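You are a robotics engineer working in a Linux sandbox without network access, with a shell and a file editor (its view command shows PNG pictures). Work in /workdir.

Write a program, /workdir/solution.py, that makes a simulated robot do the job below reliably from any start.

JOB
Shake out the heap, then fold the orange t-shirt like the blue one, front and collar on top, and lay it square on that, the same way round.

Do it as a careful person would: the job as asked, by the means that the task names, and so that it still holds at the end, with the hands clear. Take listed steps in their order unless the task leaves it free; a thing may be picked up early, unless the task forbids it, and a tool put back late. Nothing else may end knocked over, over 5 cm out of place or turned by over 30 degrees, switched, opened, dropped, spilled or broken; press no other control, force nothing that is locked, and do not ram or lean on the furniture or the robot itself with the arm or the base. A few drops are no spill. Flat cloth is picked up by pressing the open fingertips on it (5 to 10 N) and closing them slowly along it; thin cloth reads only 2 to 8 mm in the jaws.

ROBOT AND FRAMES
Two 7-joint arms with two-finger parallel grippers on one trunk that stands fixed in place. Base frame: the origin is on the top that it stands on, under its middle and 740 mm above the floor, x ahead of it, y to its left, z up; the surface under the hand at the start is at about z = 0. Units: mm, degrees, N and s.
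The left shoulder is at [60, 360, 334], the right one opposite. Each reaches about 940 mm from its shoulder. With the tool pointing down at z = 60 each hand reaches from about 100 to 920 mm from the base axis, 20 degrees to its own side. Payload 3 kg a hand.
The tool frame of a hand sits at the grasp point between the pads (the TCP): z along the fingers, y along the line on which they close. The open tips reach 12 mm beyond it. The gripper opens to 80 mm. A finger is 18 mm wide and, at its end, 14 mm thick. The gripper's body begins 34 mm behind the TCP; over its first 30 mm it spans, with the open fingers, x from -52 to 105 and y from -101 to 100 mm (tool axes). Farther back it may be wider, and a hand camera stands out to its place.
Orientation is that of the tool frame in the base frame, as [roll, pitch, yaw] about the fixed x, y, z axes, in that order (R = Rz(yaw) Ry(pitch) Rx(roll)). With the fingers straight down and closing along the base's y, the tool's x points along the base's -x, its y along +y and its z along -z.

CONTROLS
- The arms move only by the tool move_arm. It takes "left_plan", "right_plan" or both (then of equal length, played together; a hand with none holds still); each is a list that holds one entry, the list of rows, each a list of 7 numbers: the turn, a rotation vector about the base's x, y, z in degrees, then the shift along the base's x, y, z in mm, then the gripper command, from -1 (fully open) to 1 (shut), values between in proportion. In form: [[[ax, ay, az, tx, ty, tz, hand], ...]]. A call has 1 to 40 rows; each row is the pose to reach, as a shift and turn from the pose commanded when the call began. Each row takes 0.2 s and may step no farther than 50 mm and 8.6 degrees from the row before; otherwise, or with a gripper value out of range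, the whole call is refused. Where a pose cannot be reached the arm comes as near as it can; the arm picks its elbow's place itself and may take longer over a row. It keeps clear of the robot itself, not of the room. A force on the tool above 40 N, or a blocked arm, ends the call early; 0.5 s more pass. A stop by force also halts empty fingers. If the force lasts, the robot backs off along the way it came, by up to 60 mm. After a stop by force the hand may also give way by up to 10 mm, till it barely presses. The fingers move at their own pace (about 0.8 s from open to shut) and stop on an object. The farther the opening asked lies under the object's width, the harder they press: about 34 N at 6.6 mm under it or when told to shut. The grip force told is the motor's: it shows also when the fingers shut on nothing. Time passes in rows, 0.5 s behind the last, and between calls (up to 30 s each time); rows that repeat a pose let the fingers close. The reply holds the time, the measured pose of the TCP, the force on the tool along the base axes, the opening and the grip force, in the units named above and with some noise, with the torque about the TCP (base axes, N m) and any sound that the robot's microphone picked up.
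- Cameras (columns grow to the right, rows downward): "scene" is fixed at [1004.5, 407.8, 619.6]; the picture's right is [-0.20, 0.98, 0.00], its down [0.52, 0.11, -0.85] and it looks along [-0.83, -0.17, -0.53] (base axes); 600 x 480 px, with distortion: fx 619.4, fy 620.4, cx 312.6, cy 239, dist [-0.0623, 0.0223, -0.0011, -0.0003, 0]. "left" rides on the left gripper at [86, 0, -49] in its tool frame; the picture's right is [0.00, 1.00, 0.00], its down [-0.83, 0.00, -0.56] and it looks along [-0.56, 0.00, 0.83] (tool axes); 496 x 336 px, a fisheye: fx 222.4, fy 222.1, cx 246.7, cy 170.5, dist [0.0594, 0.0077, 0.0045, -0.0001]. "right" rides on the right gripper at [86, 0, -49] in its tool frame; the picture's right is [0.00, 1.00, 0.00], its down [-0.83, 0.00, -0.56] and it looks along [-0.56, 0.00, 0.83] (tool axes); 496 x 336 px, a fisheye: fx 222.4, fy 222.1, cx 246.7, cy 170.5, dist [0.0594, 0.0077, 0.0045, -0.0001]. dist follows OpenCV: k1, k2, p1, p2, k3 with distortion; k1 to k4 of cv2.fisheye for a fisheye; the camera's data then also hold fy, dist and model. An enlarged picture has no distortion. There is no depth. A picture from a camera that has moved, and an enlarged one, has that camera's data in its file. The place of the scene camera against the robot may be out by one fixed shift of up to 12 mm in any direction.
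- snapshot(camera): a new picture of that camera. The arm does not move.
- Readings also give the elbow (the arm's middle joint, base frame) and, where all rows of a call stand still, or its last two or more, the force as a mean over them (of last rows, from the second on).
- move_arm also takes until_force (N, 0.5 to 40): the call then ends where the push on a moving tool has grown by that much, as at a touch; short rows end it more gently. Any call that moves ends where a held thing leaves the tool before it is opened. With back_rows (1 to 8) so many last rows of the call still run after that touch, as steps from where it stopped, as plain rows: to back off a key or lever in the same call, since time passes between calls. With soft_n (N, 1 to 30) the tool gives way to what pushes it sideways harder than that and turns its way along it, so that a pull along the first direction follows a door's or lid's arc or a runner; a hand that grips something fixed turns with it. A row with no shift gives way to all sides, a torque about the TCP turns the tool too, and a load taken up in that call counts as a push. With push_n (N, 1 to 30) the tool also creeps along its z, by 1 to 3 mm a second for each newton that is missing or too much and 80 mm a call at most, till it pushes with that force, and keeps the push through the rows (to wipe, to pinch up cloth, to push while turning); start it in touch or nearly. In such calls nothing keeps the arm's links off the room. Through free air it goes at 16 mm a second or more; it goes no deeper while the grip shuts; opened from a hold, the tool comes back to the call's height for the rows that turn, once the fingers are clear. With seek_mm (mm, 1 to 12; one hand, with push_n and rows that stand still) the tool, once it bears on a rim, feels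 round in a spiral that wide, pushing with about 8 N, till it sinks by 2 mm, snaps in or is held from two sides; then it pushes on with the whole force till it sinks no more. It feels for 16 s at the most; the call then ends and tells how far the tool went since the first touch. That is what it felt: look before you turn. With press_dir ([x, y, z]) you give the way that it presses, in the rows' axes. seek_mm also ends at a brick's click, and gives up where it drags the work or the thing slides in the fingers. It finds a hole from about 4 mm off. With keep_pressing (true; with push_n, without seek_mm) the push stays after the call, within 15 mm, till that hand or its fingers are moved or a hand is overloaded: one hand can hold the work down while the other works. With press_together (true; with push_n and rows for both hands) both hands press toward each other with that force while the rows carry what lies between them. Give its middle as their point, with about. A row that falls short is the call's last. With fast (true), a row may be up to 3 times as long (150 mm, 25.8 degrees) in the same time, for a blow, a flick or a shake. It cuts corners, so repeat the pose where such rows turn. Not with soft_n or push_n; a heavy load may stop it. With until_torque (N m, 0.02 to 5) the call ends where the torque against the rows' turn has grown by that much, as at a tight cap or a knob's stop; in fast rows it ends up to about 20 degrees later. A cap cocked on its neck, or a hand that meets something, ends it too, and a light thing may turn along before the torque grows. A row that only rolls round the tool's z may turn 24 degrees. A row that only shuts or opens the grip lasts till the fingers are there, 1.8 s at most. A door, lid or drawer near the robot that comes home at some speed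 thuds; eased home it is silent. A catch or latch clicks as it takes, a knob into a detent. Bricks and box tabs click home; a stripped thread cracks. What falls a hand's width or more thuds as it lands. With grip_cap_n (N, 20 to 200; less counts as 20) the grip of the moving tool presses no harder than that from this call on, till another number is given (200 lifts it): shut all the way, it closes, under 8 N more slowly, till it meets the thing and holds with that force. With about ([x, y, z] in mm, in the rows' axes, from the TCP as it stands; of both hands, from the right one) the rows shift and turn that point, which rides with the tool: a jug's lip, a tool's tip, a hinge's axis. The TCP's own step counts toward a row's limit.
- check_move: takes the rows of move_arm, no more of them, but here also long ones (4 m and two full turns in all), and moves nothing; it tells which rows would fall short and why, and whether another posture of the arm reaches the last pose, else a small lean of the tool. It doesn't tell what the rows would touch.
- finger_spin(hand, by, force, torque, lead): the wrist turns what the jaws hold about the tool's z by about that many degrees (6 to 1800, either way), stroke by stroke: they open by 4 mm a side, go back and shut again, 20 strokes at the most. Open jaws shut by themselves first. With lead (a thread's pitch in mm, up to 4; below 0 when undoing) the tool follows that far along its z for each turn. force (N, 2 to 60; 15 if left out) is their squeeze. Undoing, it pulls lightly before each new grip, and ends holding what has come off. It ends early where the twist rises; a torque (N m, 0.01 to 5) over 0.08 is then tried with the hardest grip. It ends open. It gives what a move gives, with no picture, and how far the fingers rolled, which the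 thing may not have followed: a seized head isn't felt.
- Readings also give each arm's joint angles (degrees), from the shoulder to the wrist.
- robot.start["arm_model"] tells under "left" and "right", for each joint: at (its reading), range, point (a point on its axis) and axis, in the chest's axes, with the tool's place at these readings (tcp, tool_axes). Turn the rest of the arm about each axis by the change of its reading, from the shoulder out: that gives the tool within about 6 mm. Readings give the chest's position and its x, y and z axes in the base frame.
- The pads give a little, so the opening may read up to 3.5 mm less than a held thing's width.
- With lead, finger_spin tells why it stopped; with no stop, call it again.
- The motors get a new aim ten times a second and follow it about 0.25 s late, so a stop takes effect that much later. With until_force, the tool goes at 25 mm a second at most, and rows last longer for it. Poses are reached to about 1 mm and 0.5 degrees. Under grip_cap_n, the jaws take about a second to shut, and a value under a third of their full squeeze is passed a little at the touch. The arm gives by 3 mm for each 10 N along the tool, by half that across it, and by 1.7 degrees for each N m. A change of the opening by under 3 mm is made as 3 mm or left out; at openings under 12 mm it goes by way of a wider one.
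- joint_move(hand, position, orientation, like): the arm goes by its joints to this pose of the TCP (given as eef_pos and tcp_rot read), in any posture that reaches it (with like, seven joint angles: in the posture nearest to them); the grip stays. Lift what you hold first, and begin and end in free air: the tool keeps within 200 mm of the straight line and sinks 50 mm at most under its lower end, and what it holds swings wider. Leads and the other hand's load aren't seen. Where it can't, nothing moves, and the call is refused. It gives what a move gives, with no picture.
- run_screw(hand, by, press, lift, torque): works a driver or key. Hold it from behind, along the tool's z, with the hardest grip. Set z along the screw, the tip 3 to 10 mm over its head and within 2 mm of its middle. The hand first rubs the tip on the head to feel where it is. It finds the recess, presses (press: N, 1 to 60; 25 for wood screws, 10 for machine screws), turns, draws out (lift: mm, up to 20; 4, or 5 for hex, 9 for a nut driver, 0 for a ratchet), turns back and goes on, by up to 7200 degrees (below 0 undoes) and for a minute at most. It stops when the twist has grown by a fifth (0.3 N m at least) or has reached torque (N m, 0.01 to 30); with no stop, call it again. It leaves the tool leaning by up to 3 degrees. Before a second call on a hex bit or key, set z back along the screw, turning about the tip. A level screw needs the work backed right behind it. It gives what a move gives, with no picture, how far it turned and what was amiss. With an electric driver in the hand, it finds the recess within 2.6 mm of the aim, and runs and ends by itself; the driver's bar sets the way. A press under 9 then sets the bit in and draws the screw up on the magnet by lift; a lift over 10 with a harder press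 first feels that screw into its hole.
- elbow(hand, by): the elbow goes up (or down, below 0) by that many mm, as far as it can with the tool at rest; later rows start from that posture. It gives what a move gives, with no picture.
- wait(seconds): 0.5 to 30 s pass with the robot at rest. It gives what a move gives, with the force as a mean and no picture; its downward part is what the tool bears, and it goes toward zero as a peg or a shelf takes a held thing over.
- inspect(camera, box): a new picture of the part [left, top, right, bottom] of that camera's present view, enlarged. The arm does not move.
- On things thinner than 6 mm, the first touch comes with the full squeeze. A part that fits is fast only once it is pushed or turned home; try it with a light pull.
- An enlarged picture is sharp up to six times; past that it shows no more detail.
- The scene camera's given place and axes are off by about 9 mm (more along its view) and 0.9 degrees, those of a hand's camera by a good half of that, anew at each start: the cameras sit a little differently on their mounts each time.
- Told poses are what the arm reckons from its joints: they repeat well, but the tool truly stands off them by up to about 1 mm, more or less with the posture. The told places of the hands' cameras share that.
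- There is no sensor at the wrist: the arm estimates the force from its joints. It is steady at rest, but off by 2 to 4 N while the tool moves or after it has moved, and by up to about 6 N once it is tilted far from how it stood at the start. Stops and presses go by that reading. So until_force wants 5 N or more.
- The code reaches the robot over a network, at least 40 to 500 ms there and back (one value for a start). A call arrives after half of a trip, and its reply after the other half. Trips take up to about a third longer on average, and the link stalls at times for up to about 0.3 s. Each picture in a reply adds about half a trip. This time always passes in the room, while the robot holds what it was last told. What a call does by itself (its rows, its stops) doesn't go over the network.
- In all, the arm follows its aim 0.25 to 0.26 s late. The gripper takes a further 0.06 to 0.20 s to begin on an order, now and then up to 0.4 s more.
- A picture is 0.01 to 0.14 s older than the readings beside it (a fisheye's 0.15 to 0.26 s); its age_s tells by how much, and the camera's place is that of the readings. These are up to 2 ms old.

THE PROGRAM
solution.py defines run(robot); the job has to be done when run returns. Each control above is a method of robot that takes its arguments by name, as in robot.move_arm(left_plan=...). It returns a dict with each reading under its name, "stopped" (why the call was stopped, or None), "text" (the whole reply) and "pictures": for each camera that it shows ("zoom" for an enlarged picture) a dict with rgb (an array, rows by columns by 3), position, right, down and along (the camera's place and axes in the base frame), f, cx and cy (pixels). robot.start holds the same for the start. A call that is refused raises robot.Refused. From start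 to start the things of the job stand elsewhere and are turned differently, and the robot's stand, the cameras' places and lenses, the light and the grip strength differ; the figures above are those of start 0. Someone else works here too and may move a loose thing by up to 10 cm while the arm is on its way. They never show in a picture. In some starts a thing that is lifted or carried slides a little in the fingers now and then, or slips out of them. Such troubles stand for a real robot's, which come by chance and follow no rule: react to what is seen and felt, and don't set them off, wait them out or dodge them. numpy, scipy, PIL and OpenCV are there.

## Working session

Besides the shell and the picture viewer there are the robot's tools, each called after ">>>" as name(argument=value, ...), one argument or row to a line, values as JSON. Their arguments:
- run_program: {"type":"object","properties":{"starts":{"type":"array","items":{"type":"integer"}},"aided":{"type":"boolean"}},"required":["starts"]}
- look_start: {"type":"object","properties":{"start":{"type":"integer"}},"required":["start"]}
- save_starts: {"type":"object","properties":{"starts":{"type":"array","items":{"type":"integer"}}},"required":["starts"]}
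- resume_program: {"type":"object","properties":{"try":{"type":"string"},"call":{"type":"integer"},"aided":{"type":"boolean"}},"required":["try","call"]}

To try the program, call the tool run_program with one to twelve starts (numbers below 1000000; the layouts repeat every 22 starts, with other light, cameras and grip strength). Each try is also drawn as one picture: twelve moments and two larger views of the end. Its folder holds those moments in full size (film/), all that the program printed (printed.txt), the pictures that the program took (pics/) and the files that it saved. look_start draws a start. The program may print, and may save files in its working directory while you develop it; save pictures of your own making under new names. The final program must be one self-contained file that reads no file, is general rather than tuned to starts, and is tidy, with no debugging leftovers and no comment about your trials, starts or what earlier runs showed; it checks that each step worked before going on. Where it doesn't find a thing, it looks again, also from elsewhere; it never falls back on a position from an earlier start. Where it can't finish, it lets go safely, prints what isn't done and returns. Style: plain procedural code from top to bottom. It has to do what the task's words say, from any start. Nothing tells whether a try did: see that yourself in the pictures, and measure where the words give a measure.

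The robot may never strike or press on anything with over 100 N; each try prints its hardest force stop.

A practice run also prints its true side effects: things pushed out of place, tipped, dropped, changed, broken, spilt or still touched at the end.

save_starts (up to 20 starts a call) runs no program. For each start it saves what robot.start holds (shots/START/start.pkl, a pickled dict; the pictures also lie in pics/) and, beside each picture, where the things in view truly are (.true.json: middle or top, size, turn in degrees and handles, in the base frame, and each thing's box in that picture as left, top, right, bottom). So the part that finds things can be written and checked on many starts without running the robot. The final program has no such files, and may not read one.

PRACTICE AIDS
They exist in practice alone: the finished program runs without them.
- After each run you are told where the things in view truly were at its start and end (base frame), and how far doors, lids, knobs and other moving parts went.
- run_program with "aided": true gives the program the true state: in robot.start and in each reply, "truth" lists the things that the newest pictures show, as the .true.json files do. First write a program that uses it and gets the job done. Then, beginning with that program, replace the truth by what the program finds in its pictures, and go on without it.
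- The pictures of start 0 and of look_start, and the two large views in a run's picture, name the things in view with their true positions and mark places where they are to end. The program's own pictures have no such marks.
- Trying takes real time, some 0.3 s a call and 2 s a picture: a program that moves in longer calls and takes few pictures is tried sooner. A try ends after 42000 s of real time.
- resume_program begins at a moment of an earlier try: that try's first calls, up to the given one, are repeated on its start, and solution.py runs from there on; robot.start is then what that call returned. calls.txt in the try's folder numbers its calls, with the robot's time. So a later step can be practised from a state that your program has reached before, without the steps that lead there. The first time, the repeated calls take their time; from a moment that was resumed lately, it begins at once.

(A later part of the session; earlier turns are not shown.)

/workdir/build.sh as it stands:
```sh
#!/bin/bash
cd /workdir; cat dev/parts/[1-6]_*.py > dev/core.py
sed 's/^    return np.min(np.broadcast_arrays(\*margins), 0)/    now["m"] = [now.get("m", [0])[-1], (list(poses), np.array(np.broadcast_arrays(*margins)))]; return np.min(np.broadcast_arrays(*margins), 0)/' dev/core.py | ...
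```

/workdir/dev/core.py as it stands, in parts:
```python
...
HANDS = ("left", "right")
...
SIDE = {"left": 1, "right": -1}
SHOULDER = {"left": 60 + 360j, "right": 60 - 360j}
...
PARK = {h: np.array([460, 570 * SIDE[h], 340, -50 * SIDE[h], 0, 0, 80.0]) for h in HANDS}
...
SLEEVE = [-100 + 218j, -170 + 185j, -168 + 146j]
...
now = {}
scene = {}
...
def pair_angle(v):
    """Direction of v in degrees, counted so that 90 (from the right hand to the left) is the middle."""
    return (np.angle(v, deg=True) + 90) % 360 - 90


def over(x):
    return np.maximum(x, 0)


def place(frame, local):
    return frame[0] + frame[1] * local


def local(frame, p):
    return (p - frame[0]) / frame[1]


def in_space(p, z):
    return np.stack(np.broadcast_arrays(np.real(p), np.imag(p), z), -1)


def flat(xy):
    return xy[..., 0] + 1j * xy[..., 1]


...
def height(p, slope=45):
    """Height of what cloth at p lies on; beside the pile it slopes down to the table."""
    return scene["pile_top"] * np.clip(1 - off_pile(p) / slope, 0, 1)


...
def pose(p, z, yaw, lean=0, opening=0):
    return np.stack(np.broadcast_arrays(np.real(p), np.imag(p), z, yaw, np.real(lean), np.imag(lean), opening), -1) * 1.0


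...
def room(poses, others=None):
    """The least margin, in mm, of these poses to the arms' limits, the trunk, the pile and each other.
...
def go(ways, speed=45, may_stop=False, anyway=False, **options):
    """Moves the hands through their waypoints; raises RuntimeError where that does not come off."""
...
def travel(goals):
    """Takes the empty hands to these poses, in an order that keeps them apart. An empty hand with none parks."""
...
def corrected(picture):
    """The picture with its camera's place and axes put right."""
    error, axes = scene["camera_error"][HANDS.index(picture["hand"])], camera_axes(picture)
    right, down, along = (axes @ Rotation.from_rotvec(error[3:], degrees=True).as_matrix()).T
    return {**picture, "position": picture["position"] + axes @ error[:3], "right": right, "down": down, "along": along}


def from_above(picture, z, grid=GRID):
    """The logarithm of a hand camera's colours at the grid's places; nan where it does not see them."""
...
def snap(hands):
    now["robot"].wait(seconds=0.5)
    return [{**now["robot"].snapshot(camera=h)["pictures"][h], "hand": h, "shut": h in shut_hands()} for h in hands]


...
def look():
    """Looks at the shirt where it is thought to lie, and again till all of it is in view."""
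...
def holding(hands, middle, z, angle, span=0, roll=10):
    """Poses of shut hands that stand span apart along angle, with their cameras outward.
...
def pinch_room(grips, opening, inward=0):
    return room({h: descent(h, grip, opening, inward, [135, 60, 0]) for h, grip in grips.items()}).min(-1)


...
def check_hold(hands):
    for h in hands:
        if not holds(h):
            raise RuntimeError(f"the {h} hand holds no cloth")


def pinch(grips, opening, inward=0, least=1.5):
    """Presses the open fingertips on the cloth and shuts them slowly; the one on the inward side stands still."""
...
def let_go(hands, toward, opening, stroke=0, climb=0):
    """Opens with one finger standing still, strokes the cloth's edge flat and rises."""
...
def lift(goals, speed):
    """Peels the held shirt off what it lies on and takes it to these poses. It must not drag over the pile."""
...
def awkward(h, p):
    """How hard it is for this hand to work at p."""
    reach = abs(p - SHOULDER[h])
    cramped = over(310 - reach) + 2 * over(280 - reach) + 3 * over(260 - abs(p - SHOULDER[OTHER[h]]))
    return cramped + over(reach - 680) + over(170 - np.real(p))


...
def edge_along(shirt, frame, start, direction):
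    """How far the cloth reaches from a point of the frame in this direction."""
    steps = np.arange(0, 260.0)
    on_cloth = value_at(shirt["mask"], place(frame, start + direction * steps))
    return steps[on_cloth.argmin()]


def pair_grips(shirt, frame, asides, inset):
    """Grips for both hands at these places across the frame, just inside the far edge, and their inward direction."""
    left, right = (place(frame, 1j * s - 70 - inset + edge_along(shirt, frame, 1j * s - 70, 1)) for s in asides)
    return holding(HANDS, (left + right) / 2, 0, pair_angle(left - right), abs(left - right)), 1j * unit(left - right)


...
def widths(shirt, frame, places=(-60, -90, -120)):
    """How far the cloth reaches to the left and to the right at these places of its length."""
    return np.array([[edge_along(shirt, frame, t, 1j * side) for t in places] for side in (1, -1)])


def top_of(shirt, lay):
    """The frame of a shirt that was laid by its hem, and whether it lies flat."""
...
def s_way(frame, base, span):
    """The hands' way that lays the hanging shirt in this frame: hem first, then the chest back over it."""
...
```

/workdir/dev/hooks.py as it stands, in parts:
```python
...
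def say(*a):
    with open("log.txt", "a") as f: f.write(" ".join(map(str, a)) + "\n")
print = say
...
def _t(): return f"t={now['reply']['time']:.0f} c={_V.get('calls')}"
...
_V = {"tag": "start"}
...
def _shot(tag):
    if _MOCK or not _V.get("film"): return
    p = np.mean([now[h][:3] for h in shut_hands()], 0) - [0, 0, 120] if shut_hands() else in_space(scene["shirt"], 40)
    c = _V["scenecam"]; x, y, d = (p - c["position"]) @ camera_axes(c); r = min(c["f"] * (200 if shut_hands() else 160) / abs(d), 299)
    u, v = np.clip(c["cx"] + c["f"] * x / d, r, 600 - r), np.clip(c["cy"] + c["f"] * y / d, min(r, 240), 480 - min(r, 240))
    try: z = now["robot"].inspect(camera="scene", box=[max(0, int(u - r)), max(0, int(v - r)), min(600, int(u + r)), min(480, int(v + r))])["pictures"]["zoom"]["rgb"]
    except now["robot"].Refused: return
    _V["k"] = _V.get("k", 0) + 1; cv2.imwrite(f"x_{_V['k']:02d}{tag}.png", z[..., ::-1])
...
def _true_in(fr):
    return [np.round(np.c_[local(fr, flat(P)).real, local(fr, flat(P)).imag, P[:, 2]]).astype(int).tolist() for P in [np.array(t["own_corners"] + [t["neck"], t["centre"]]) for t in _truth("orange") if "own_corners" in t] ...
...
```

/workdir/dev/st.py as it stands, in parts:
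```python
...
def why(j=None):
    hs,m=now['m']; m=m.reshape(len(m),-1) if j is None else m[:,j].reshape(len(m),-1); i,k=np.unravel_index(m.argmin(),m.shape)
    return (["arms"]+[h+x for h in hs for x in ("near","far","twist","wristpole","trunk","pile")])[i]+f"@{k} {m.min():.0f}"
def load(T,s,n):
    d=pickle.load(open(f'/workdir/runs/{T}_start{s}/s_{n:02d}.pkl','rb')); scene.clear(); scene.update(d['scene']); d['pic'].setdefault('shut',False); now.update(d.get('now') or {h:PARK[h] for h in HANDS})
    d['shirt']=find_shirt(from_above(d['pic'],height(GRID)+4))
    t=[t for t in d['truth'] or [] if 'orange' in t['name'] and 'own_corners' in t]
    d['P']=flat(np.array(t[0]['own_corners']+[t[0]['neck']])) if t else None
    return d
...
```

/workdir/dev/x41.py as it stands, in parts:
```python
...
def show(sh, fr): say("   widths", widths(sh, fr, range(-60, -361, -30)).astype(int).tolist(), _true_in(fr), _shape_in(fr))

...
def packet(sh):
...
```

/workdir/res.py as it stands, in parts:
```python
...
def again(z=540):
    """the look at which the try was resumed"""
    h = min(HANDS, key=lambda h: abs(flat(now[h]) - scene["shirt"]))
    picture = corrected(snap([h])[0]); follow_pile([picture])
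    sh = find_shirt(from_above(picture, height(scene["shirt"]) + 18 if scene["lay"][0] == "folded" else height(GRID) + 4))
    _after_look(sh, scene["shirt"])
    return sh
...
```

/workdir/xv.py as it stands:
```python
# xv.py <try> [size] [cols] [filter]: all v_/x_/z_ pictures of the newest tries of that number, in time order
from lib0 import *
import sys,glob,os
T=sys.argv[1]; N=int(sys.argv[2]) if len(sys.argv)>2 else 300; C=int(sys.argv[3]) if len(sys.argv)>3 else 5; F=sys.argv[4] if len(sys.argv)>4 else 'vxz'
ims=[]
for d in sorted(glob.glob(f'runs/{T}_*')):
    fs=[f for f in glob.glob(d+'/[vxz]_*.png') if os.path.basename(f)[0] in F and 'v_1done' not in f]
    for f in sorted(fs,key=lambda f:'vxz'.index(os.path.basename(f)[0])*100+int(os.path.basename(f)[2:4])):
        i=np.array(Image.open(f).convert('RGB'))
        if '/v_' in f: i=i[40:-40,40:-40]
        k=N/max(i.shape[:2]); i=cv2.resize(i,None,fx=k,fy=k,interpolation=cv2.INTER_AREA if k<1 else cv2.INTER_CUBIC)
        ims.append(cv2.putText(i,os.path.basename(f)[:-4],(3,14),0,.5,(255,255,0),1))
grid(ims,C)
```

View /tmp/m.png

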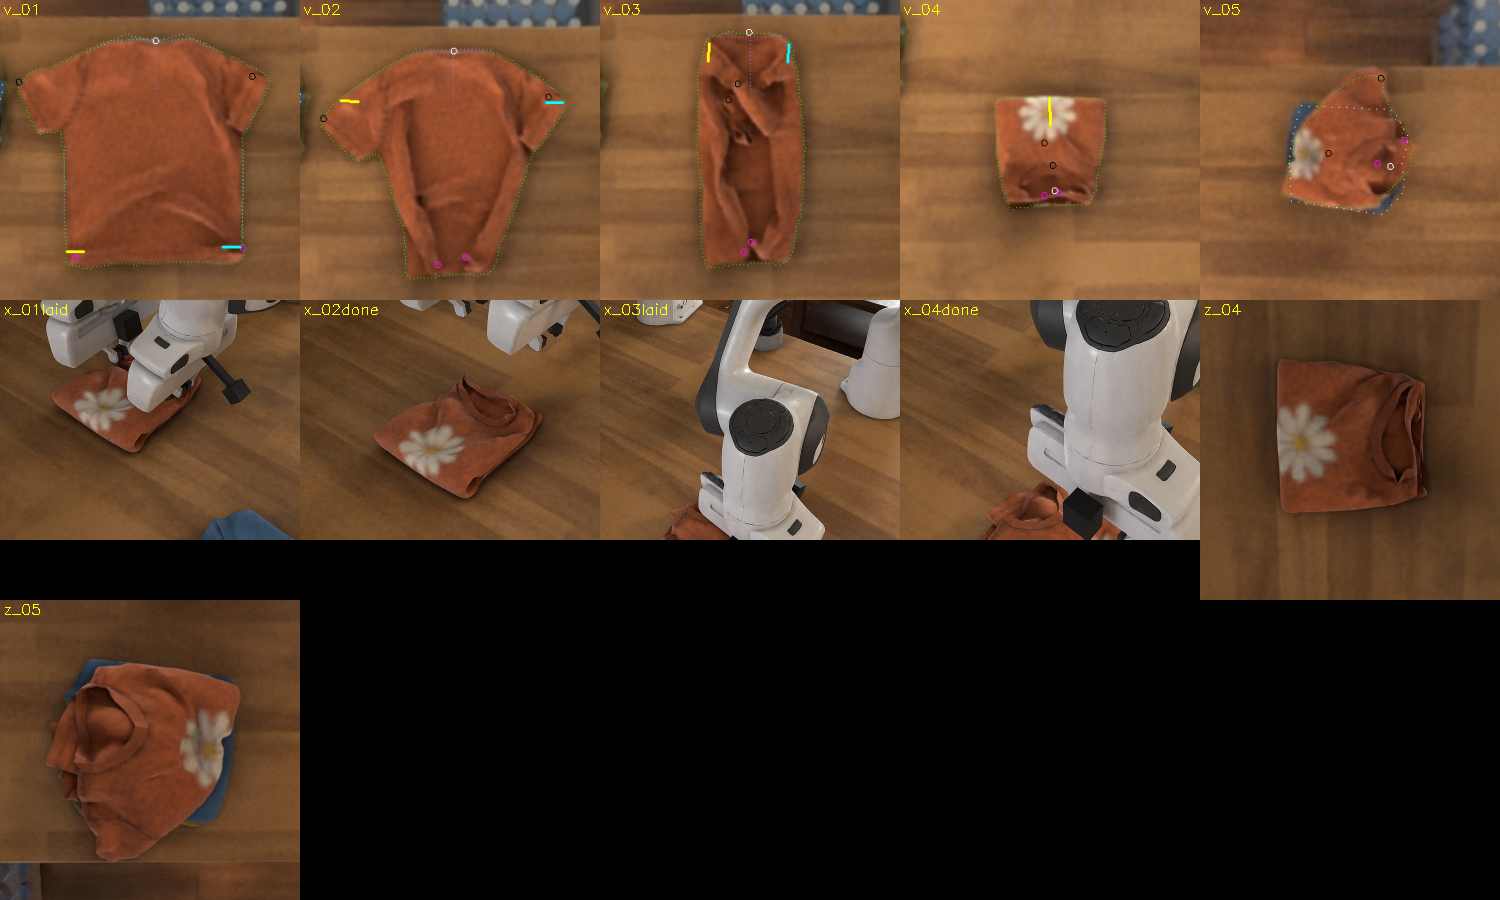

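```bash
cd /workdir
cat > dev/t13.py <<'E'
exec(open('/workdir/dev/st.py').read())
SC=pickle.load(open('/workdir/dev/scenes.pkl','rb'))
for L in sorted(SC) if isinstance(SC,dict) else range(len(SC)):
    s=SC[L]; scene.clear(); scene.update(s); now.update({h:PARK[h] for h in HANDS})
    scene.setdefault('pile_top',41)
    w=s_way(scene['pile'],41,140)
    m=room(w).min()
    d={h:np.linalg.norm(w[h][:,:3]-in_space(SHOULDER[h],334),axis=-1) for h in HANDS}
    far=max(HANDS,key=lambda h:d[h].max())
    print(L,np.round(scene['pile'][0]),round(np.angle(scene['pile'][1],deg=True)),f'room {m:.0f}',why(),far,d[far].round().astype(int).tolist())
E
python3 dev/t13.py; python3 -c "
import pickle
s=pickle.load(open('/workdir/shots/0/start.pkl','rb')); import json; print(json.dumps(s['arm_model']['left'])[:1800])"; cat dev/kin.py
```

```text
0 (534-1j) -134 room 44 arms@8 44 right [570, 564, 654, 724, 758, 727, 664, 627, 622]
1 (186-559j) 148 room -104 leftfar@4 -104 left [848, 843, 907, 960, 985, 960, 912, 883, 879]
2 (313-495j) 133 room -141 leftfar@4 -141 left [823, 818, 906, 973, 1004, 973, 910, 870, 859]
3 (393+16j) -119 room 9 arms@2 9 right [486, 478, 565, 635, 669, 639, 578, 544, 544]
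4 (626+109j) -140 room 32 rightfar@4 32 right [696, 691, 785, 856, 889, 858, 792, 751, 740]
5 (513-10j) -142 room 55 arms@8 55 right [537, 530, 623, 695, 730, 698, 633, 595, 591]
6 (512-5j) -124 room 33 arms@8 33 right [564, 558, 642, 710, 743, 713, 653, 620, 617]
7 (431+0j) -137 room 55 arms@8 55 right [483, 475, 567, 640, 675, 643, 579, 542, 541]
9 (420+41j) -153 room 64 arms@4 64 right [481, 473, 563, 635, 669, 637, 574, 538, 537]
10 (581+296j) -96 room -160 rightfar@4 -160 right [844, 840, 916, 976, 1004, 978, 924, 891, 883]
12 (415+56j) -127 room 18 arms@0 18 right [517, 510, 601, 673, 708, 676, 612, 576, 573]
14 (488-22j) -135 room 45 arms@8 45 right [520, 513, 603, 674, 708, 677, 614, 578, 575]
19 (525-6j) -131 room 40 arms@8 40 right [564, 557, 646, 716, 749, 718, 656, 620, 616]
{"at": [-20.9, -25.3, -0.4, 142.22, -0.21, 63.07, -21.15], "range": [[-164.0, 164.0], [-99.0, 99.0], [-164.0, 164.0], [6.0, 174.0], [-164.0, 164.0], [-33.0, 179.0], [-209.0, 119.0]], "point": [[60.0, 360.0, 0.0], [60.0, 360.0, 0.0], [-66.2, 311.8, 285.7], [3.3, 339.0, 321.0], [357.3, 476.4, 220.7], [357.3, 476.4, 220.7], [439.4, 508.2, 113.7]], "axis": [[0.0, 0.0, -1.0], [-0.3567, 0.9342, 0.0], [0.3992, 0.1524, -0.9041], [-0.3626, 0.9319, -0.003], [-0.8314, -0.3221, 0.4528], [-0.3611, 0.9325, 0.0003], [0.0, -0.0003, 1.0]], "slides": [false, false, false, false, false, false, false], "tcp": [439.4, 508.2, 13.7], "tool_axes": [[-1.0, -0.0003, 0.0], [-0.0003, 1.0, 0.0003], [0.0, 0.0003, -1.0]]}
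import numpy as np, pickle
from scipy.spatial.transform import Rotation as Rot
AM=pickle.load(open('/workdir/shots/0/start.pkl','rb'))['arm_model']
def rodr(a,t):
    K=np.array([[0,-a[2],a[1]],[a[2],0,-a[0]],[-a[1],a[0],0]]); return np.eye(3)+np.sin(t)*K+(1-np.cos(t))*K@K
def fk(h,q):
    m=AM[h]; R=np.eye(3); p=np.array([0,0,334.]); P=[];A=[]
    for j in range(7):
        a=np.array(m['axis'][j]);a=a/np.linalg.norm(a); c=np.array(m['point'][j])
        P.append(R@c+p);A.append(R@a)
        r=rodr(a,np.radians(q[j]-m['at'][j])); p=p+R@(c-r@c); R=R@r
    return R@np.array(m['tcp'])+p, R@np.array(m['tool_axes']).T, np.array(P), np.array(A)
def ik(h,x,R,q,it=30):
    q=np.array(q,float); rg=np.array(AM[h]['range']); mid=rg.mean(1); half=(rg[:,1]-rg[:,0])/2
    for k in range(it):
        t,M,P,A=fk(h,q)
        e=np.r_[(x-t)/300,Rot.from_matrix(R@M.T).as_rotvec()]
        J=np.vstack([np.cross(A,t-P).T/300,A.T])
        s=(q-mid)/half
        w=np.where(np.abs(s)>.995,.02,1)
        Jw=J*w; Ji=Jw.T@np.linalg.inv(Jw@Jw.T+1e-4*np.eye(6))
        g=-.15*s**5*3; g[6]=0; g[2]-=.05*s[2]
        g=g*(k<it-4)
        d=w*(Ji@e)+(np.eye(7)-np.linalg.pinv(J,1e-2)@J)@g
        d=d/max(1,np.abs(d).max()/.3)
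        q=np.clip(q+np.degrees(d),rg[:,0],rg[:,1])
    t,M,P,A=fk(h,q)
    return q,np.linalg.norm(x-t),np.degrees(Rot.from_matrix(R@M.T).magnitude()),np.min(np.minimum(q-rg[:,0],rg[:,1]-q))
HB=np.array([[0,y,z,r] for y in (-70,-35,0,35,70) for z,r in((-68,36),)]+[[86,0,-52,27],[50,0,-70,20],[0,0,-120,50],[0,0,-165,52],[0,0,-207,58],[0,0,-245,52],[0,0,-15,12],[0,30,-15,20],[0,-30,-15,20]],float)
def spheres(h,q):
    t,M,P,A=fk(h,q)
    s=[np.c_[t+HB[:,:3]@M.T,HB[:,3]]]
    for a,b,r in((P[3],P[4],66),(P[1],P[2],68)):
        s.append(np.c_[a+(b-a)*np.linspace(0,1,7)[:,None],np.full(7,r)])
    s.append([[*P[0][:2],z,78] for z in (60,150,240)])
    return np.vstack(s)
def gap(a,b): return (np.linalg.norm(a[:,None,:3]-b[None,:,:3],axis=2)-a[:,None,3]-b[None,:,3]).min()
POLE=np.array([[0,0,z,55 if z<130 else 25] for z in range(30,900,30)],float)
```

```bash
cd /workdir; ls shots; python3 - <<'E'
import json,glob
for L in range(20):
    for f in sorted(glob.glob(f'/workdir/shots/{L}/pics/*.true.json')):
        t=json.load(open(f)); t=t if isinstance(t,list) else t.get('things',t)
        b=[x for x in t if 'blue' in x['name']]
        if b: print(L,b[0].get('centre'),b[0].get('yaw'),b[0].get('size')); break
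    else: print(L,'?')
E
grep -h -m1 survey runs/0[2-4]*/log.txt 2>/dev/null | grep -o "'([-0-9,]*)@[-0-9]*'" | sort | uniq -c | sort -k2 | awk '{print $2}' | tr '\n' ' ' | cut -c1-1500; grep -n "REFUSED" runs/040_start1123/log.txt | head
```

```text
0
1
10
11
12
13
14
15
16
17
18
19
2
3
4
5
6
7
8
9
0 [537.0, -4.0, 30.0] 136.0 [180.0, 199.0, 20.0]
1 [181.0, -566.0, 30.0] 58.0 [180.0, 199.0, 20.0]
2 [311.0, -499.0, 30.0] 44.0 [180.0, 199.0, 20.0]
3 [394.0, 12.0, 30.0] 151.0 [180.0, 199.0, 20.0]
4 [629.0, 104.0, 30.0] 130.0 [180.0, 199.0, 20.0]
5 [514.0, -11.0, 30.0] 128.0 [180.0, 199.0, 20.0]
6 [513.0, -7.0, 30.0] 146.0 [180.0, 199.0, 20.0]
7 [431.0, -3.0, 30.0] 133.0 [180.0, 199.0, 20.0]
8 [547.0, 167.0, 30.0] 141.0 [180.0, 199.0, 20.0]
9 [419.0, 40.0, 30.0] 118.0 [180.0, 199.0, 20.0]
10 [584.0, 299.0, 30.0] 175.0 [180.0, 199.0, 20.0]
11 [605.0, 92.0, 30.0] 141.0 [180.0, 199.0, 20.0]
12 [415.0, 55.0, 30.0] 143.0 [180.0, 199.0, 20.0]
13 [573.0, 39.0, 30.0] 124.0 [180.0, 199.0, 20.0]
14 [488.0, -26.0, 30.0] 135.0 [180.0, 199.0, 20.0]
15 [465.0, 72.0, 30.0] 132.0 [180.0, 199.0, 20.0]
16 [607.0, 86.0, 30.0] 120.0 [180.0, 199.0, 20.0]
17 [363.0, -539.0, 30.0] 47.0 [180.0, 199.0, 20.0]
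18 [594.0, 64.0, 30.0] 136.0 [180.0, 199.0, 20.0]
19 [527.0, -7.0, 30.0] 139.0 [180.0, 199.0, 20.0]
'(184,-559)@148' '(185,-555)@148' '(185,-559)@148' '(187,-559)@148' '(187,-561)@148' '(189,-555)@148' '(189,-558)@148' '(313,-496)@133' '(313,-497)@133' '(314,-496)@133' '(364,-535)@136' '(364,-537)@136' '(392,13)@-119' '(392,14)@-119' '(393,13)@-119' '(394,14)@-119' '(414,58)@-127' '(415,57)@-128' '(415,58)@-127' '(415,59)@-127' '(416,56)@-127' '(416,57)@-127' '(419,41)@-153' '(420,41)@-152' '(420,41)@-153' '(420,42)@-152' '(421,41)@-153' '(421,43)@-152' '(430,-1)@-136' '(430,0)@-136' '(431,-0)@-137' '(431,1)@-137' '(431,2)@-137' '(432,-0)@-136' '(463,74)@-138' '(465,74)@-139' '(486,-23)@-135' '(487,-23)@-135' '(487,-24)@-135' '(488,-23)@-135' '(488,-24)@-135' '(488,-25)@-135' '(511,-4)@-124' '(512,-6)@-124' '(513,-10)@-142' '(513,-8)@-142' '(513,-9)@-142' '(514,-10)@-142' '(525,-3)@-132' '(525,-8)@-131' '(526,-5)@-132' '(526,-6)@-132' '(527,-5)@-131' '(527,-5)@-132' '(527,-6)@-132' '(534,-1)@-135' '(535,-1)@-134' '(535,-2)@-134' '(536,-2)@-134' '(537,-1)@-134' '(537,-2)@-134' '(545,167)@-129' '(546,167)@-129' '(580,297)@-96' '(582,295)@-96' '(582,298)@-95' '(582,298)@-96' '(582,299)@-96' '(603,94)@-129' '(604,93)@-129' '(604,95)@-129' '(605,86)@-150' '(605,93)@-129' '(626,103)@-140' '(626,105)@-140' '(627,104)@-140' '(628,104)@-140' '(629,104)@-140' 
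```

```bash
cd /workdir; grep -n -B3 -A3 "robot's body" runs/040_start1123/log.txt | cut -c1-330 | head -40; grep -h "robot's body\|meet the" runs/*/log.txt | cut -c1-200 | sort | uniq -c | sort -rn | head; cat dev/t7.py; python3 dev/t7.py 70
```

```text
50-   widths [[90, 93, 95, 96, 95, 95, 97, 102, 108, 113, 116], [95, 98, 96, 96, 96, 97, 100, 103, 103, 106, 106]] [[[-380, -72, 4], [-380, 92, 11], [-95, 54, 15], [-94, 7, 21], [-10, 5, 5], [-186, 2, 8]]]
51-   pinch t=308 c=151 r[208, -30, 15, 155, 0, 0] op 4.1 [z16.0 F2 [z15.9 F3
52-   release t=310 c=152 r[188, -72, 30, 155, 0, 0] op 4.1
53:   TEXT arm can: row 2 (row 2: the arm would meet the robot's body; short by 55.0 mm and 0.0 degrees) right_eef_pos: [460.4, -570.0, 340.0] right_tcp_rot: [-179.9, 0.0, -129.8] right_wrist_force: [1.5, 0.7, 0.8] right_torque: [0.04, 0.17, -0.21] right_opening: 30.2 ri
54-step broken off: a hand fell short
55-   recover t=320 c=156 l[188, -206, 112, -25, 0, 0] op 27.8 r[460, -571, 340, 50, 0, 0] op 30.2 []
56-L13 t=331 c=163 real=2813 step=cornerX mid (320,-180) area 71 print 0 whole True held []
57-   widths [[91, 93, 96, 96, 95, 95, 92, 91, 86, 77, 74], [95, 98, 96, 96, 96, 97, 100, 103, 103, 106, 106]] [[[-381, -73, 4], [-376, 21, 15], [-95, 54, 15], [-94, 7, 21], [-10, 5, 5], [-187, -1, 9]]]
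58:   TEXT arm can: row 2 (row 2: the arm would meet the robot's body; short by 61.0 mm and 0.0 degrees) right_eef_pos: [460.4, -570.0, 339.8] right_tcp_rot: [180.0, 0.1, -130.1] right_wrist_force: [1.5, 0.1, -0.1] right_torque: [0.27, 0.09, 0.06] right_opening: 30.2 rig
59-step broken off: a hand fell short
60-   recover t=340 c=166 l[164, -196, 117, -25, 4, -1] op 27.8 r[460, -570, 340, 50, 0, 0] op 30.2 []
61-L14 t=350 c=173 real=2831 step=cornerX mid (320,-180) area 71 print 0 whole True held []
      1 step broken off: stopped in row 8 (left hand): the arm was blocked (forearm on the robot's body); the commanded pose is now the measured one
      1 step broken off: stopped in row 7 (left hand): the arm was blocked (forearm on the robot's body); the commanded pose is now the measured one
      1 step broken off: stopped in row 6 (right hand): the arm was blocked (forearm on the robot's body); the commanded pose is now the measured one
      1 step broken off: stopped in row 5 (right hand): the arm was blocked (upper arm on the robot's body); the commanded pose is now the measured one
      1 step broken off: stopped in row 1 (right hand): the arm was blocked (arm near the robot's body); the commanded pose is now the measured one
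      1 (400, 500) right hand would fall short: row 16, 17, 18, 19, 20, 21 (row 16: the arm would meet the other arm; short by 13.0 mm and 0.0 degrees; no clear posture reaches the last pose from here) | mode
      1  lean 0 right hand would fall short: row 22 (row 22: the arm would meet the other arm; short by 5.0 mm and 0.0 degrees; no clear posture reaches the last pose from here; it does with the tool turned b
      1   OFF left [318. -54. 162. -82.  -0.   0.  50.] [ 302. -128.   60.  -90.    0.    0.   50.] None [33.3, 6.6, 24.5, 139.5, -5.2, 34.9, -20.0] ['left hand out of reach, approached as far as the arm can:
      1   OFF left [302. -38.  83. -82.  17.   0.  35.] [301. -38. 160. -82.  18.  -0.  35.] None [23.0, 18.8, 27.0, 151.3, -26.0, -3.1, -8.2] ['left hand out of reach, approached as far as the arm can: row 3
      1    put_down t=94 l[238, 42, 18, -26, 0] op 0.0 r[595, -129, 12, 154, 0] op 3.2 ["left joints allow a turn about the tool's z of: [190.0, 0.0]", "right joints allow a turn about the tool's z of: [270.0
# hem-lay choice per layout
import pickle,sys,numpy as np,time
G={}; exec(open('/workdir/dev/core.py').read(),G); globals().update(G)
SC=pickle.load(open('/workdir/dev/scenes_all.pkl','rb'))
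now.update({h:PARK[h].copy() for h in HANDS})
for n in ('lift','go','check_hold','travel'): G[n]=lambda *a,**k: None
K=[]; ch=G['cheapest']
G['cheapest']=lambda c,m: K.append(ch(c,m)) or K[-1]
for L in sorted(SC):
  scene.update({k:v for k,v in SC[L].items()})
  for pc in map(float,sys.argv[1:]):
    G['PILE_COST']=pc; t=time.time()
    frame,laid,cost,drop=hem_lays()
    try: fr,l=shake_and_lay(HANDS,frame,laid,cost,drop,HEM_SPAN,220); k=K[-1]
    except RuntimeError as e: print(L,e); continue
    print(L,'pile',np.round(scene['pile'][0]),'neck',np.round(fr[0]),round(np.angle(fr[1],deg=True)),'laid',laid[k],'end',np.round(place(fr,-laid[k])),'cost',round(cost[k]),'rank',(cost<cost[k]).sum(),'ON' if drop[k]>HEM_DROP else '','off',off_pile(place(fr,np.array([0,-35+72j,-35-72j,-95+175j,-95-175j]))).round(),f'{time.time()-t:.1f}s')
0 pile (534-1j) neck (570+0j) 0 laid 400 end (170+0j) cost 111 rank 0 ON off [-55. -28. -31.  88.  79.] 0.3s
1 pile (186-559j) neck (510-243j) -23 laid 400 end (140-90j) cost 123 rank 10  off [363. 426. 285. 514. 172.] 0.2s
2 pile (313-495j) neck (636+50j) 30 laid 400 end (290-150j) cost 9 rank 0  off [519. 498. 472. 525. 394.] 0.2s
3 pile (393+16j) neck (420+15j) 0 laid 310 end (110+15j) cost 234 rank 1 ON off [-56. -31. -27.  69.  93.] 0.2s
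4 pile (626+109j) neck (498-223j) -45 laid 400 end (215+60j) cost 62 rank 30  off [252. 172. 296.  53. 400.] 0.2s
5 pile (513-10j) neck (537-20j) -7 laid 385 end (155+30j) cost 131 rank 2 ON off [-57. -27. -21.  90.  89.] 0.2s
6 pile (512-5j) neck (540+0j) 0 laid 400 end (140+0j) cost 128 rank 2 ON off [-59. -28. -34.  80.  85.] 0.2s
7 pile (431+0j) neck (465+0j) 0 laid 355 end (110+0j) cost 195 rank 1 ON off [-57. -25. -30.  92.  82.] 0.2s
8 pile (543+169j) neck (439+84j) 15 laid 325 end (125+0j) cost 135 rank 26  off [ 38.  57. 108. 138. 217.] 0.2s
9 pile (420+41j) neck (465+45j) 0 laid 325 end (140+45j) cost 250 rank 31 ON off [-50. -16. -17. 103.  74.] 0.2s
10 pile (581+296j) neck (690-45j) 0 laid 400 end (290-45j) cost 2 rank 0  off [248. 168. 310.  70. 419.] 0.2s
11 pile (602+98j) neck (492+33j) 7 laid 370 end (125-15j) cost 96 rank 90  off [ 26.  47. 101. 153. 215.] 0.3s
12 pile (415+56j) neck (447+59j) 7 laid 340 end (110+15j) cost 209 rank 1 ON off [-56. -27. -28.  90.  82.] 0.2s
14 pile (488-22j) neck (510-15j) 0 laid 400 end (110-15j) cost 142 rank 1 ON off [-70. -14. -36. 103.  76.] 0.2s
15 pile (463+74j) neck (492+80j) 7 laid 385 end (110+30j) cost 181 rank 0 ON off [-65. -14. -29. 105.  83.] 0.2s
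17 pile (365-537j) neck (591-155j) -30 laid 400 end (245+45j) cost 10 rank 1  off [346. 405. 267. 487. 162.] 0.2s
19 pile (525-6j) neck (555-15j) 0 laid 400 end (155-15j) cost 117 rank 0 ON off [-52. -34. -20.  81.  87.] 0.2s
```

```bash
cd /workdir; for s in 1123 1124 1126 1129 1132 1134 1136 1139; do echo "== $s"; grep -B4 -A7 "^   hang" runs/040_start$s/log.txt | grep -E "widths|hang|folded |true|pinch" | cut -c1-250; done
```

```text
== 1123
   widths [[91, 93, 96, 96, 95, 95, 92, 91, 86, 77, 74], [95, 98, 96, 96, 96, 97, 100, 103, 103, 106, 106]] [[[-381, -73, 4], [-376, 21, 15], [-95, 54, 15], [-94, 7, 21], [-10, 5, 5], [-187, -1, 9]]]
   pinch t=369 c=180 l[487, -171, 16, -118, 5, 9] op 3.8 r[415, -308, 16, 62, 0, 0] op 2.6 [z17.2 F3 [z16.9 F4 [z17.1 F5 [z17.4 F4
   hang [[[91, 41, 64], [29, -53, 47], [44, -1, 300], [1, 0, 337], [-37, -19, 371], [13, -5, 246]]]
L15 t=391 c=193 real=3064 step=folded mid (305,-9) area 34 print 4475 whole True held []
   folded None size 211 231
   true [[[280, -451, 11], [311, -587, 18], [208, -534, 5], [242, -489, 9], [244, -525, 38], [201, -528, 14]]] [] (186,-564)@148
== 1124
   widths [[100, 99, 94, 96, 94, 95, 94, 92, 87, 81, 72], [79, 83, 85, 86, 88, 85, 79, 77, 77, 78, 83]] [[[-350, -38, 17], [-348, 32, 31], [-119, 6, 9], [-68, 7, 15], [-14, 10, 10], [-186, 3, 11]]]
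   pinch t=300 c=116 l[541, 108, 16, -58, -5, 8] op 2.8 r[620, -18, 18, 122, 5, -8] op 2.4 [z17.5 F1 [z17.1 F1 [z19.2 F6 [z19.9 F4
   hang [[[8, 20, 59], [46, -76, 48], [25, -9, 295], [63, 44, 285], [-36, 3, 382], [3, -2, 236]]]
L9 t=325 c=129 real=2320 step=folded mid (476,-11) area 37 print 4294 whole True held []
   folded None size 252 250
   true [[[250, -368, 15], [342, -453, 12], [241, -461, 12], [197, -417, 9], [293, -377, 9], [223, -452, 14]]] [] (314,-493)@134
== 1126
   widths [[91, 94, 92, 88, 83, 79, 77, 75, 70, 63, 59], [98, 98, 100, 96, 98, 95, 95, 94, 91, 86, 83]] [[[-376, -33, 7], [-355, 31, 22], [-88, 35, 24], [-87, -17, 21], [-5, 3, 4], [-185, -4, 9]]]
   pinch t=413 c=197 l[444, 117, 16, -86, -1, 8] op 3.6 r[454, -41, 16, 94, 1, -10] op 2.5 [z17.6 F1 [z17.3 F2 [z17.3 F5 [z17.2 F3
   hang [[[7, 12, 106], [15, 3, 102], [38, -71, 371], [8, -2, 393], [-28, -11, 433], [6, -2, 293]]]
L17 t=431 c=210 real=3279 step=folded mid (633,100) area 32 print 2788 whole True held []
   folded ('(3,7)@-5', 15) size 202 186
   true [[[58, 11, 52], [71, -15, 61], [49, -57, 49], [41, 28, 59], [100, -7, 66], [-1, 5, 56]]] [([629.0, 104.0, 30.0], 130.0)] (628,104)@-140
The orange t-shirt lies folded on the blue one.
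== 1129
   widths [[84, 92, 93, 99, 97, 100, 96, 96, 97, 95, 93], [97, 96, 88, 88, 85, 79, 73, 68, 59, 49, 46]] [[[-339, 1, 24], [-359, 52, 15], [-100, 10, 55], [-82, -12, 64], [-14, 14, 45], [-169, 5, 30]]]
   pinch t=431 c=222 l[435, 59, 59, -93, 1, 10] op 3.1 r[427, -85, 57, 87, 0, -8] op 3.6 [z59.8 F2 STOP [z59.3 F4 [z58.6 F3 STOP [z58.2 F5
   hang [[[34, 24, 107], [41, -61, 85], [28, -12, 354], [34, 24, 385], [-19, -9, 442], [4, -3, 287]]]
L19 t=449 c=235 real=3680 step=folded mid (433,10) area 37 print 4575 whole True held []
   folded None size 203 208
   true [[[56, 26, 45], [67, -94, 4], [7, -18, 46], [36, 21, 52], [97, -16, 42], [-9, -6, 52]]] [([431.0, -2.0, 30.0], 134.0)] (432,0)@-137
== 1132
   widths [[94, 96, 93, 93, 93, 91, 88, 83, 80, 73, 62], [87, 87, 88, 88, 90, 90, 91, 91, 91, 93, 91]] [[[-348, -44, 8], [-336, 4, 10], [-92, 38, 25], [-67, -1, 23], [-11, -2, 4], [-176, -2, 10]]]
   pinch t=206 c=97 l[652, 35, 16, -90, 0, 10] op 2.8 r[651, -114, 17, 90, 0, -10] op 2.3 [z17.3 F3 [z16.9 F2 [z18.0 F4 [z18.4 F3
   hang [[[58, 40, 52], [8, -32, 63], [34, 15, 330], [3, -2, 318], [-21, 2, 387], [6, 1, 245]]]
L8 t=225 c=110 real=1609 step=folded mid (363,36) area 36 print 4556 whole True held []
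   folded None size 221 204
   true [[[393, -274, 14], [243, -265, 6], [256, -226, 8], [293, -204, 11], [281, -286, 9], [277, -186, 15]]] [] (579,297)@-95
== 1134
   widths [[103, 98, 88, 79, 82, 86, 86, 84, 77, 66, 54], [98, 98, 98, 80, 70, 75, 72, 69, 59, 59, 56]] [[[-332, -1, 25], [-306, 0, 20], [-114, 15, 51], [-130, -1, 69], [-15, -5, 48], [-173, -1, 29]]]
   pinch t=316 c=147 l[390, 145, 55, -79, 0, 1] op 4.1 r[420, -15, 56, 101, 2, -10] op 3.1 [z56.3 F4 STOP [z56.0 F5 [z57.6 F2 STOP [z57.4 F4
   hang [[[2, 20, 97], [37, -113, 97], [29, -27, 360], [41, 28, 349], [-24, 3, 424], [8, -12, 287]]]
L12 t=335 c=160 real=2399 step=folded mid (419,63) area 39 print 3294 whole True held []
   folded None size 210 215
   true [[[61, 24, 47], [48, -114, 8], [20, -51, 51], [8, 50, 58], [104, 10, 44], [-9, -7, 51]]] [([426.0, 53.0, 30.0], 146.0)] (426,54)@-123
== 1136
   widths [[104, 96, 95, 95, 94, 91, 90, 89, 86, 80, 80], [94, 100, 98, 99, 97, 95, 91, 89, 85, 78, 66]] [[[-364, -34, 17], [-367, 52, 22], [-83, -2, 59], [-106, -17, 52], [-9, 7, 48], [-176, 1, 26]]]
   pinch t=296 c=142 l[467, 52, 55, -93, 1, 10] op 2.6 r[459, -98, 57, 87, -1, -10] op 2.9 [z58.6 F5 STOP [z58.1 F6 [z57.1 F3 STOP [z56.7 F6 [z58.0 F2 STOP [z58.2 F4
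   hang [[[24, 50, 86], [20, -31, 88], [45, -54, 315], [31, 19, 348], [-27, -10, 433], [4, -4, 277]]]
L11 t=314 c=155 real=2555 step=folded mid (501,-7) area 38 print 4412 whole True held []
   folded None size 186 234
   true [[[70, 57, 47], [64, -45, 42], [-41, -57, 57], [6, 51, 51], [54, -4, 58], [-19, -3, 52]]] [([492.0, -26.0, 30.0], 139.0)] (491,-24)@-132
== 1139
   widths [[87, 93, 96, 94, 96, 93, 89, 82, 75, 68, 61], [77, 86, 88, 89, 89, 90, 91, 88, 86, 79, 72]] [[[-387, -20, 12], [-355, -2, 24], [-93, 63, 37], [-100, -7, 29], [-12, 1, 2], [-190, 4, 9]]]
   pinch t=240 c=115 l[553, -99, 16, -127, 6, 8] op 4.2 r[471, -205, 16, 53, -4, -5] op 2.8 [z17.5 F4 [z17.6 F4 [z16.8 F4 [z16.6 F4
   hang [[[44, 72, 35], [1, -21, 48], [69, -34, 297], [36, 70, 266], [-31, -7, 389], [4, 1, 235]]]
L9 t=260 c=128 real=1881 step=folded mid (478,-25) area 36 print 3662 whole True held []
   folded None size 241 259
   true [[[278, -339, 16], [345, -441, 9], [299, -449, 8], [198, -409, 20], [353, -388, 2], [269, -457, 14]]] [] (363,-536)@136
```

```bash
cd /workdir; cat > dev/x42.py <<'E'
def turn_in(shirt, frame, side, along, line, askew=0, cap=200):
    inward, sweep = -1j * side * frame[1], np.linspace(0, np.pi, 7)[1:]
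    choices = [(-1e9, -1e9)]
    for ahead in (0, -12, -24, -36) if along > -140 else (0, 12, 24, 40, 60):
        edge = min(edge_along(shirt, frame, along + ahead, 1j * side), cap) - 32
        start = place(frame, along + ahead + 1j * side * edge)
        goal = place(frame, along + ahead + askew + 1j * side * (2 * line - 12 - edge))
        p = start + (goal - start) * (1 - np.cos(sweep)) / 2
        z = np.interp(sweep, [0, np.pi], [height(start, 5) + 18, height(goal) + 30]) + min(0.55 * abs(goal - start), 60) * np.sin(sweep)
        for h in HANDS:
            for angle in pair_angle(inward * np.array([1j, -1j])):
                grips, way = holding([h], start, 0, angle), holding([h], p, z, angle)
                spare = min(pinch_room(grips, 28, inward), room(way).min(), 20)
                effort = abs(angle - 90) / 50 + awkward(h, start) / 20 + abs(start - SHOULDER[h]) / 100
                choices.append((spare - 5 * over(-spare) - effort - 0.6 * abs(ahead), spare, grips, way))
    best = max(choices, key=lambda c: c[0])
    grips, way = best[2:]
    pinch(grips, 28, inward)
    go(way)
    check_hold(grips)
    let_go(grips, inward, 30, 8, 15)

def posed(frame, along, z, span, roll=15, twist=0, aside=0):
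    ways = holding(HANDS, place(frame, along + 1j * aside), z, pair_angle(frame[1] / 1j), span, roll)
    for h in HANDS: ways[h][..., 3] += SIDE[h] * twist
    return ways

def held_look(frame, tag, z=8):
    pics = [corrected(p) for p in snap(HANDS)]
    say("   ", tag, _t(), _true_in(frame))
    g = place(frame, 1.0 * (np.arange(160, -161, -1)[:, None] + 1j * np.arange(160, -161, -1)))
    a, b = (from_above(p, z, g) for p in pics)
    c = np.where(local(frame, g)[..., None].imag < 0, a, b)
    im = np.clip(np.exp(np.nan_to_num(c)) * 1.4, 0, 255).astype("u1")
    for k in (-84, 84): im[::4, 160 - k] = 255
    for k in (-95, 95): im[160 - k, ::4] = 255
    _V["k"] = _V.get("k", 0) + 1; cv2.imwrite(f"x_{_V['k']:02d}{tag}.png", im[..., ::-1])
    pickle.dump({"pics": pics, "scene": dict(scene), "frame": frame, "truth": _V.get("truth"), "now": {h: now[h] for h in HANDS}}, open(f"h_{_V['k']:02d}.pkl", "wb"))

def shoulders(shirt, frame, within=15, inset=35, least=62):
    asides = [side * max(w - within, least) for side, w in zip((1, -1), np.clip(widths(shirt, frame, (-50, -65)).mean(1), 70, 98))]
    grips, inward = pair_grips(shirt, frame, asides, inset)
    pinch(grips, 28, inward)
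    return abs(flat(grips["left"] - grips["right"]))

def land(target, base, span, roll=15, twist=0, aside=0):
    go(posed(target, np.array([52, 52, -46, -114, -142]), base + np.array([405, 365, 295, 210, 165]), span, roll, twist, aside))

def finish(target, base, span, last=40, stroke=53):
    go(posed(target, np.array([-112, -42, 12, 44]), base + np.array([180, 160, 108, last]), span + np.array([3, 6, 10, 10])))
    scene["shirt"] = target[0]
    let_go(HANDS, target[1], 24, stroke)
    scene["lay"] = "folded", None
E
cat > dev/x42r.py <<'E'
def experiment():
    sh = again(); fr, ok = top_of(sh, scene["lay"][1])
    scene["lay"] = "face down", fr
    _V["tag"] = "sleeve"
    for side in (1, -1):
        turn_in(sh, fr, side, -95, 80, 28)
    sh = look(); show(sh, fr)
    lower = np.arange(-170, -150 - edge_along(sh, fr, -150, -1), -5); hem = widths(sh, fr, lower)
    if hem.max() > 108:
        for side, reach in zip((1, -1), hem):
            if reach.max() > 108: turn_in(sh, fr, side, lower[reach.argmax()] + 8, 72)
        sh = look(); show(sh, fr)
    _V["tag"] = "folded"
    span = shoulders(sh, fr)
    target = (420 - 40j, -1 + 0j)
    scene["lay"] = None, None
    lift(posed(target, 52, 405, span), 45)
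    say("   hang", [snap(["left"]), _true_in((place(target, 52), target[1]))][1])
    land(target, 0, span)
    held_look(target, "mid")
    finish(target, 0, span, 32)
    sh = look(); packet(sh)
E
python3 res.py 040:1132:5 -- dev/x41.py dev/x42.py dev/x42r.py
```

```text
1266 dev/core.py
040_start1132 call 61
```

>>> resume_program(
  try="040_start1132",
  call=61,
  aided=true,
)

```text
start 1132: the program ran to its end; ended at 241 s after 60 calls; force stops 0; side effects: none; picture: runs/042_start1132/film.png
truly, at the start (base frame, mm): orange t-shirt middle [363.0, 434.0, 33.0], its own corners (two of the hem, then the upper outer ends) [[416.0, 344.0, 3.0], [404.0, 433.0, 1.0], [422.0, 515.0, 4.0], [277.0, 381.0, 1.0]], the middle of its top edge [305.0, 517.0, 11.0], 23% lying open; folded blue t-shirt middle [584.0, 299.0, 30.0], turned 175.0 degrees; folded yellow t-shirt middle [589.0, 294.0, 10.0], turned 172.0 degrees; sewing board middle [592.0, 130.0, -157.0], turned -90.0 degrees
truly, at the end (base frame, mm): orange t-shirt middle [418.0, -37.0, 17.0], its own corners (two of the hem, then the upper outer ends) [[355.0, -51.0, 6.0], [345.0, -4.0, 10.0], [387.0, 28.0, 12.0], [390.0, -114.0, 1.0]], the middle of its top edge [325.0, -28.0, 39.0], 23% lying open; folded blue t-shirt middle [584.0, 299.0, 30.0], turned 175.0 degrees; folded yellow t-shirt middle [589.0, 294.0, 10.0], turned 172.0 degrees
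```

```bash
cd /workdir; cut -c1-300 runs/042_start1132/log.txt | grep -v "^   pile\|blue at\|fit 88\|top "; python3 xv.py 042 280 5
```

```text
L1 t=129 c=2 real=2 step=resumed mid (515,-35) area 109 print 0 whole True held []
   pinch t=142 c=7 l[607, 125, 15, -1, 0, 0] op 2.1 [z15.8 F2 [z15.7 F1
   release t=145 c=8 l[633, -63, 30, -1, 0, 0] op 2.1
   pinch t=159 c=14 r[603, -188, 16, 179, 0, 0] op 3.5 [z17.1 F5 [z17.5 F4
   release t=161 c=15 r[633, -46, 30, 179, 0, 0] op 3.5
L2 t=165 c=19 real=248 step=sleeve mid (514,-44) area 60 print 0 whole True held []
   widths [[90, 87, 82, 76, 71, 83, 95, 110, 119, 74, 0], [81, 79, 74, 72, 73, 95, 118, 139, 122, 67, 0]] [[[-269, -136, 20], [-302, 105, 7], [-76, 9, 13], [-39, 13, 38], [-9, 8, 3], [-159, 0, 11]]] [([[-305, 121, 6], [-286, -137, 2], [-25, -77, 18], [-17, 83, 6]], 43.0, 0.49)]
   pinch t=179 c=24 l[404, 48, 15, -1, 0, 0] op 3.0 [z15.9 F1 [z15.8 F1
   release t=180 c=25 l[403, 4, 30, -1, 0, 0] op 3.0
   pinch t=195 c=31 r[432, -145, 15, 179, 0, 0] op 2.5 [z16.3 F3 [z16.3 F3
   release t=196 c=32 r[432, -69, 30, 179, 0, 0] op 2.5
L3 t=200 c=36 real=407 step=sleeve mid (532,-40) area 50 print 0 whole True held []
   widths [[87, 87, 82, 76, 71, 78, 80, 72, 67, 49, 0], [79, 76, 74, 72, 68, 73, 73, 69, 67, 62, 0]] [[[-270, -29, 32], [-294, 35, 23], [-76, 9, 13], [-39, 12, 39], [-9, 8, 3], [-160, 2, 12]]] [([[-335, 43, 6], [-331, -56, 7], [-25, -77, 18], [-17, 83, 6]], 50.0, 0.4)]
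   pinch t=217 c=43 l[652, 30, 17, -89, 0, 10] op 2.5 r[654, -108, 17, 91, 0, -10] op 4.6 [z18.2 F2 [z19.1 F5 [z18.4 F3 [z18.3 F3
   hang [[[22, -9, 71], [51, -21, 68], [31, -88, 315], [41, 86, 336], [-28, -7, 377], [16, -4, 252]]]
    mid t=226 c=51 [[[63, 7, 10], [67, -48, 12], [-106, -82, 74], [-95, 79, 94], [-171, -7, 138], [-82, -5, 55]]]
   release t=230 c=52 l[376, 34, 32, -90, 0, 12] op 2.5 r[376, -114, 32, 90, 0, -5] op 4.4
L4 t=239 c=59 real=735 step=folded mid (413,-36) area 28 print 4612 whole True held []
   packet (414,-36)@-180 (195,164) fill 0.87 in pile (346,-134)@-85 [[[59, 15, 6], [69, -32, 10], [27, -64, 12], [24, 78, 1], [89, -8, 39], [-4, 1, 17]]] [([[-91, -66, 16], [78, -78, 19], [85, 79, 10], [-93, 58, 10]], 58.0, 0.23)]
end t=239 c=60 real=736
```

View /tmp/m.png

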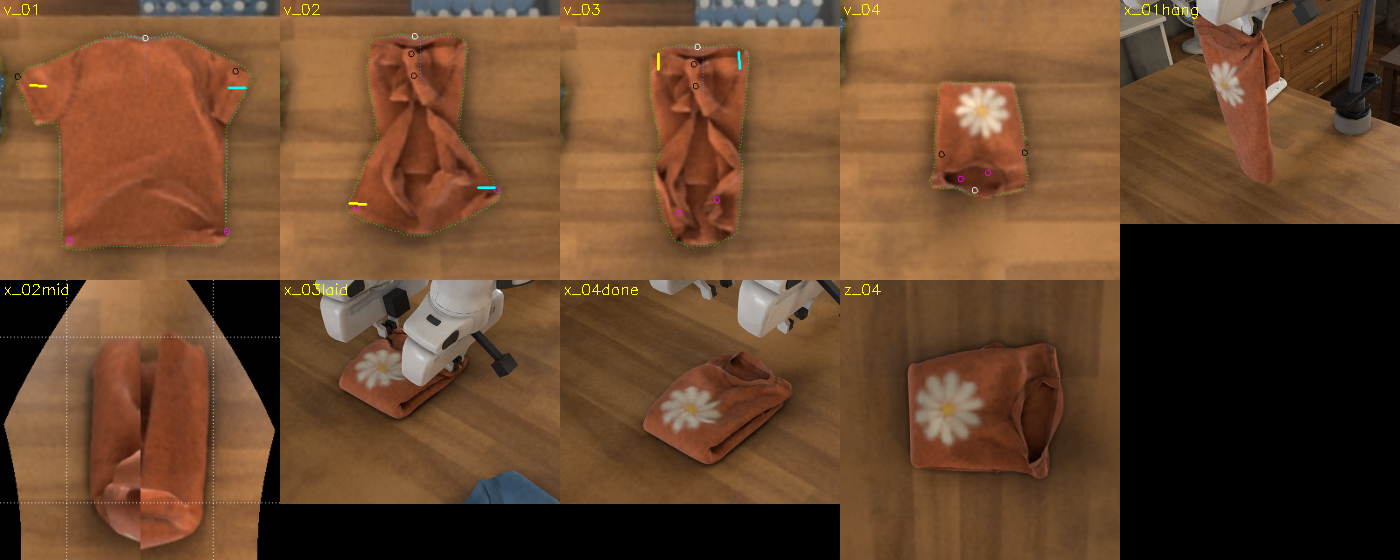

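```bash
cd /workdir
cat >> dev/x42.py <<'E'

def pat(frame, base, h="left"):
    go({h: holding([h], place(frame, 50), base + 120, 0)[h] + [0, 0, 0, 0, 0, 0, 80]}) if 0 else None
    yaw = pair_angle(frame[1] / 1j) - 90 - 90 * SIDE[h]
    travel({h: pose(place(frame, 45 - 60j), base + 130, yaw, 0, 50)})
    for s in (-60, -20, 20, 60):
        go({h: pose(place(frame, 45 + 1j * s), base + np.array([75, 45, 30, 24, 24, 24, 75]), yaw, 0, 50)}, anyway=True)
E
cat > dev/x42r.py <<'E'
def experiment():
    sh = again(); fr, ok = top_of(sh, scene["lay"][1])
    scene["lay"] = "face down", fr
    _V["tag"] = "sleeve"
    for side in (1, -1):
        turn_in(sh, fr, side, -95, 86, 16)
    sh = look(); show(sh, fr)
    _V["tag"] = "folded"
    span = shoulders(sh, fr)
    target = (420 - 40j, -1 + 0j)
    scene["lay"] = None, None
    lift(posed(target, 52, 405, span), 45)
    say("   hang", [snap(["left"]), _true_in((place(target, 52), target[1]))][1])
    land(target, 0, span)
    held_look(target, "mid")
    finish(target, 0, span, 40)
    sh = look(); pf = packet(sh)
    pat(pf, 0); _shot("pat")
    sh = look(); pf = packet(sh)
E
python3 res.py 040:1132:5 -- dev/x41.py dev/x42.py dev/x42r.py
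```

```text
1266 dev/core.py
040_start1132 call 61
```

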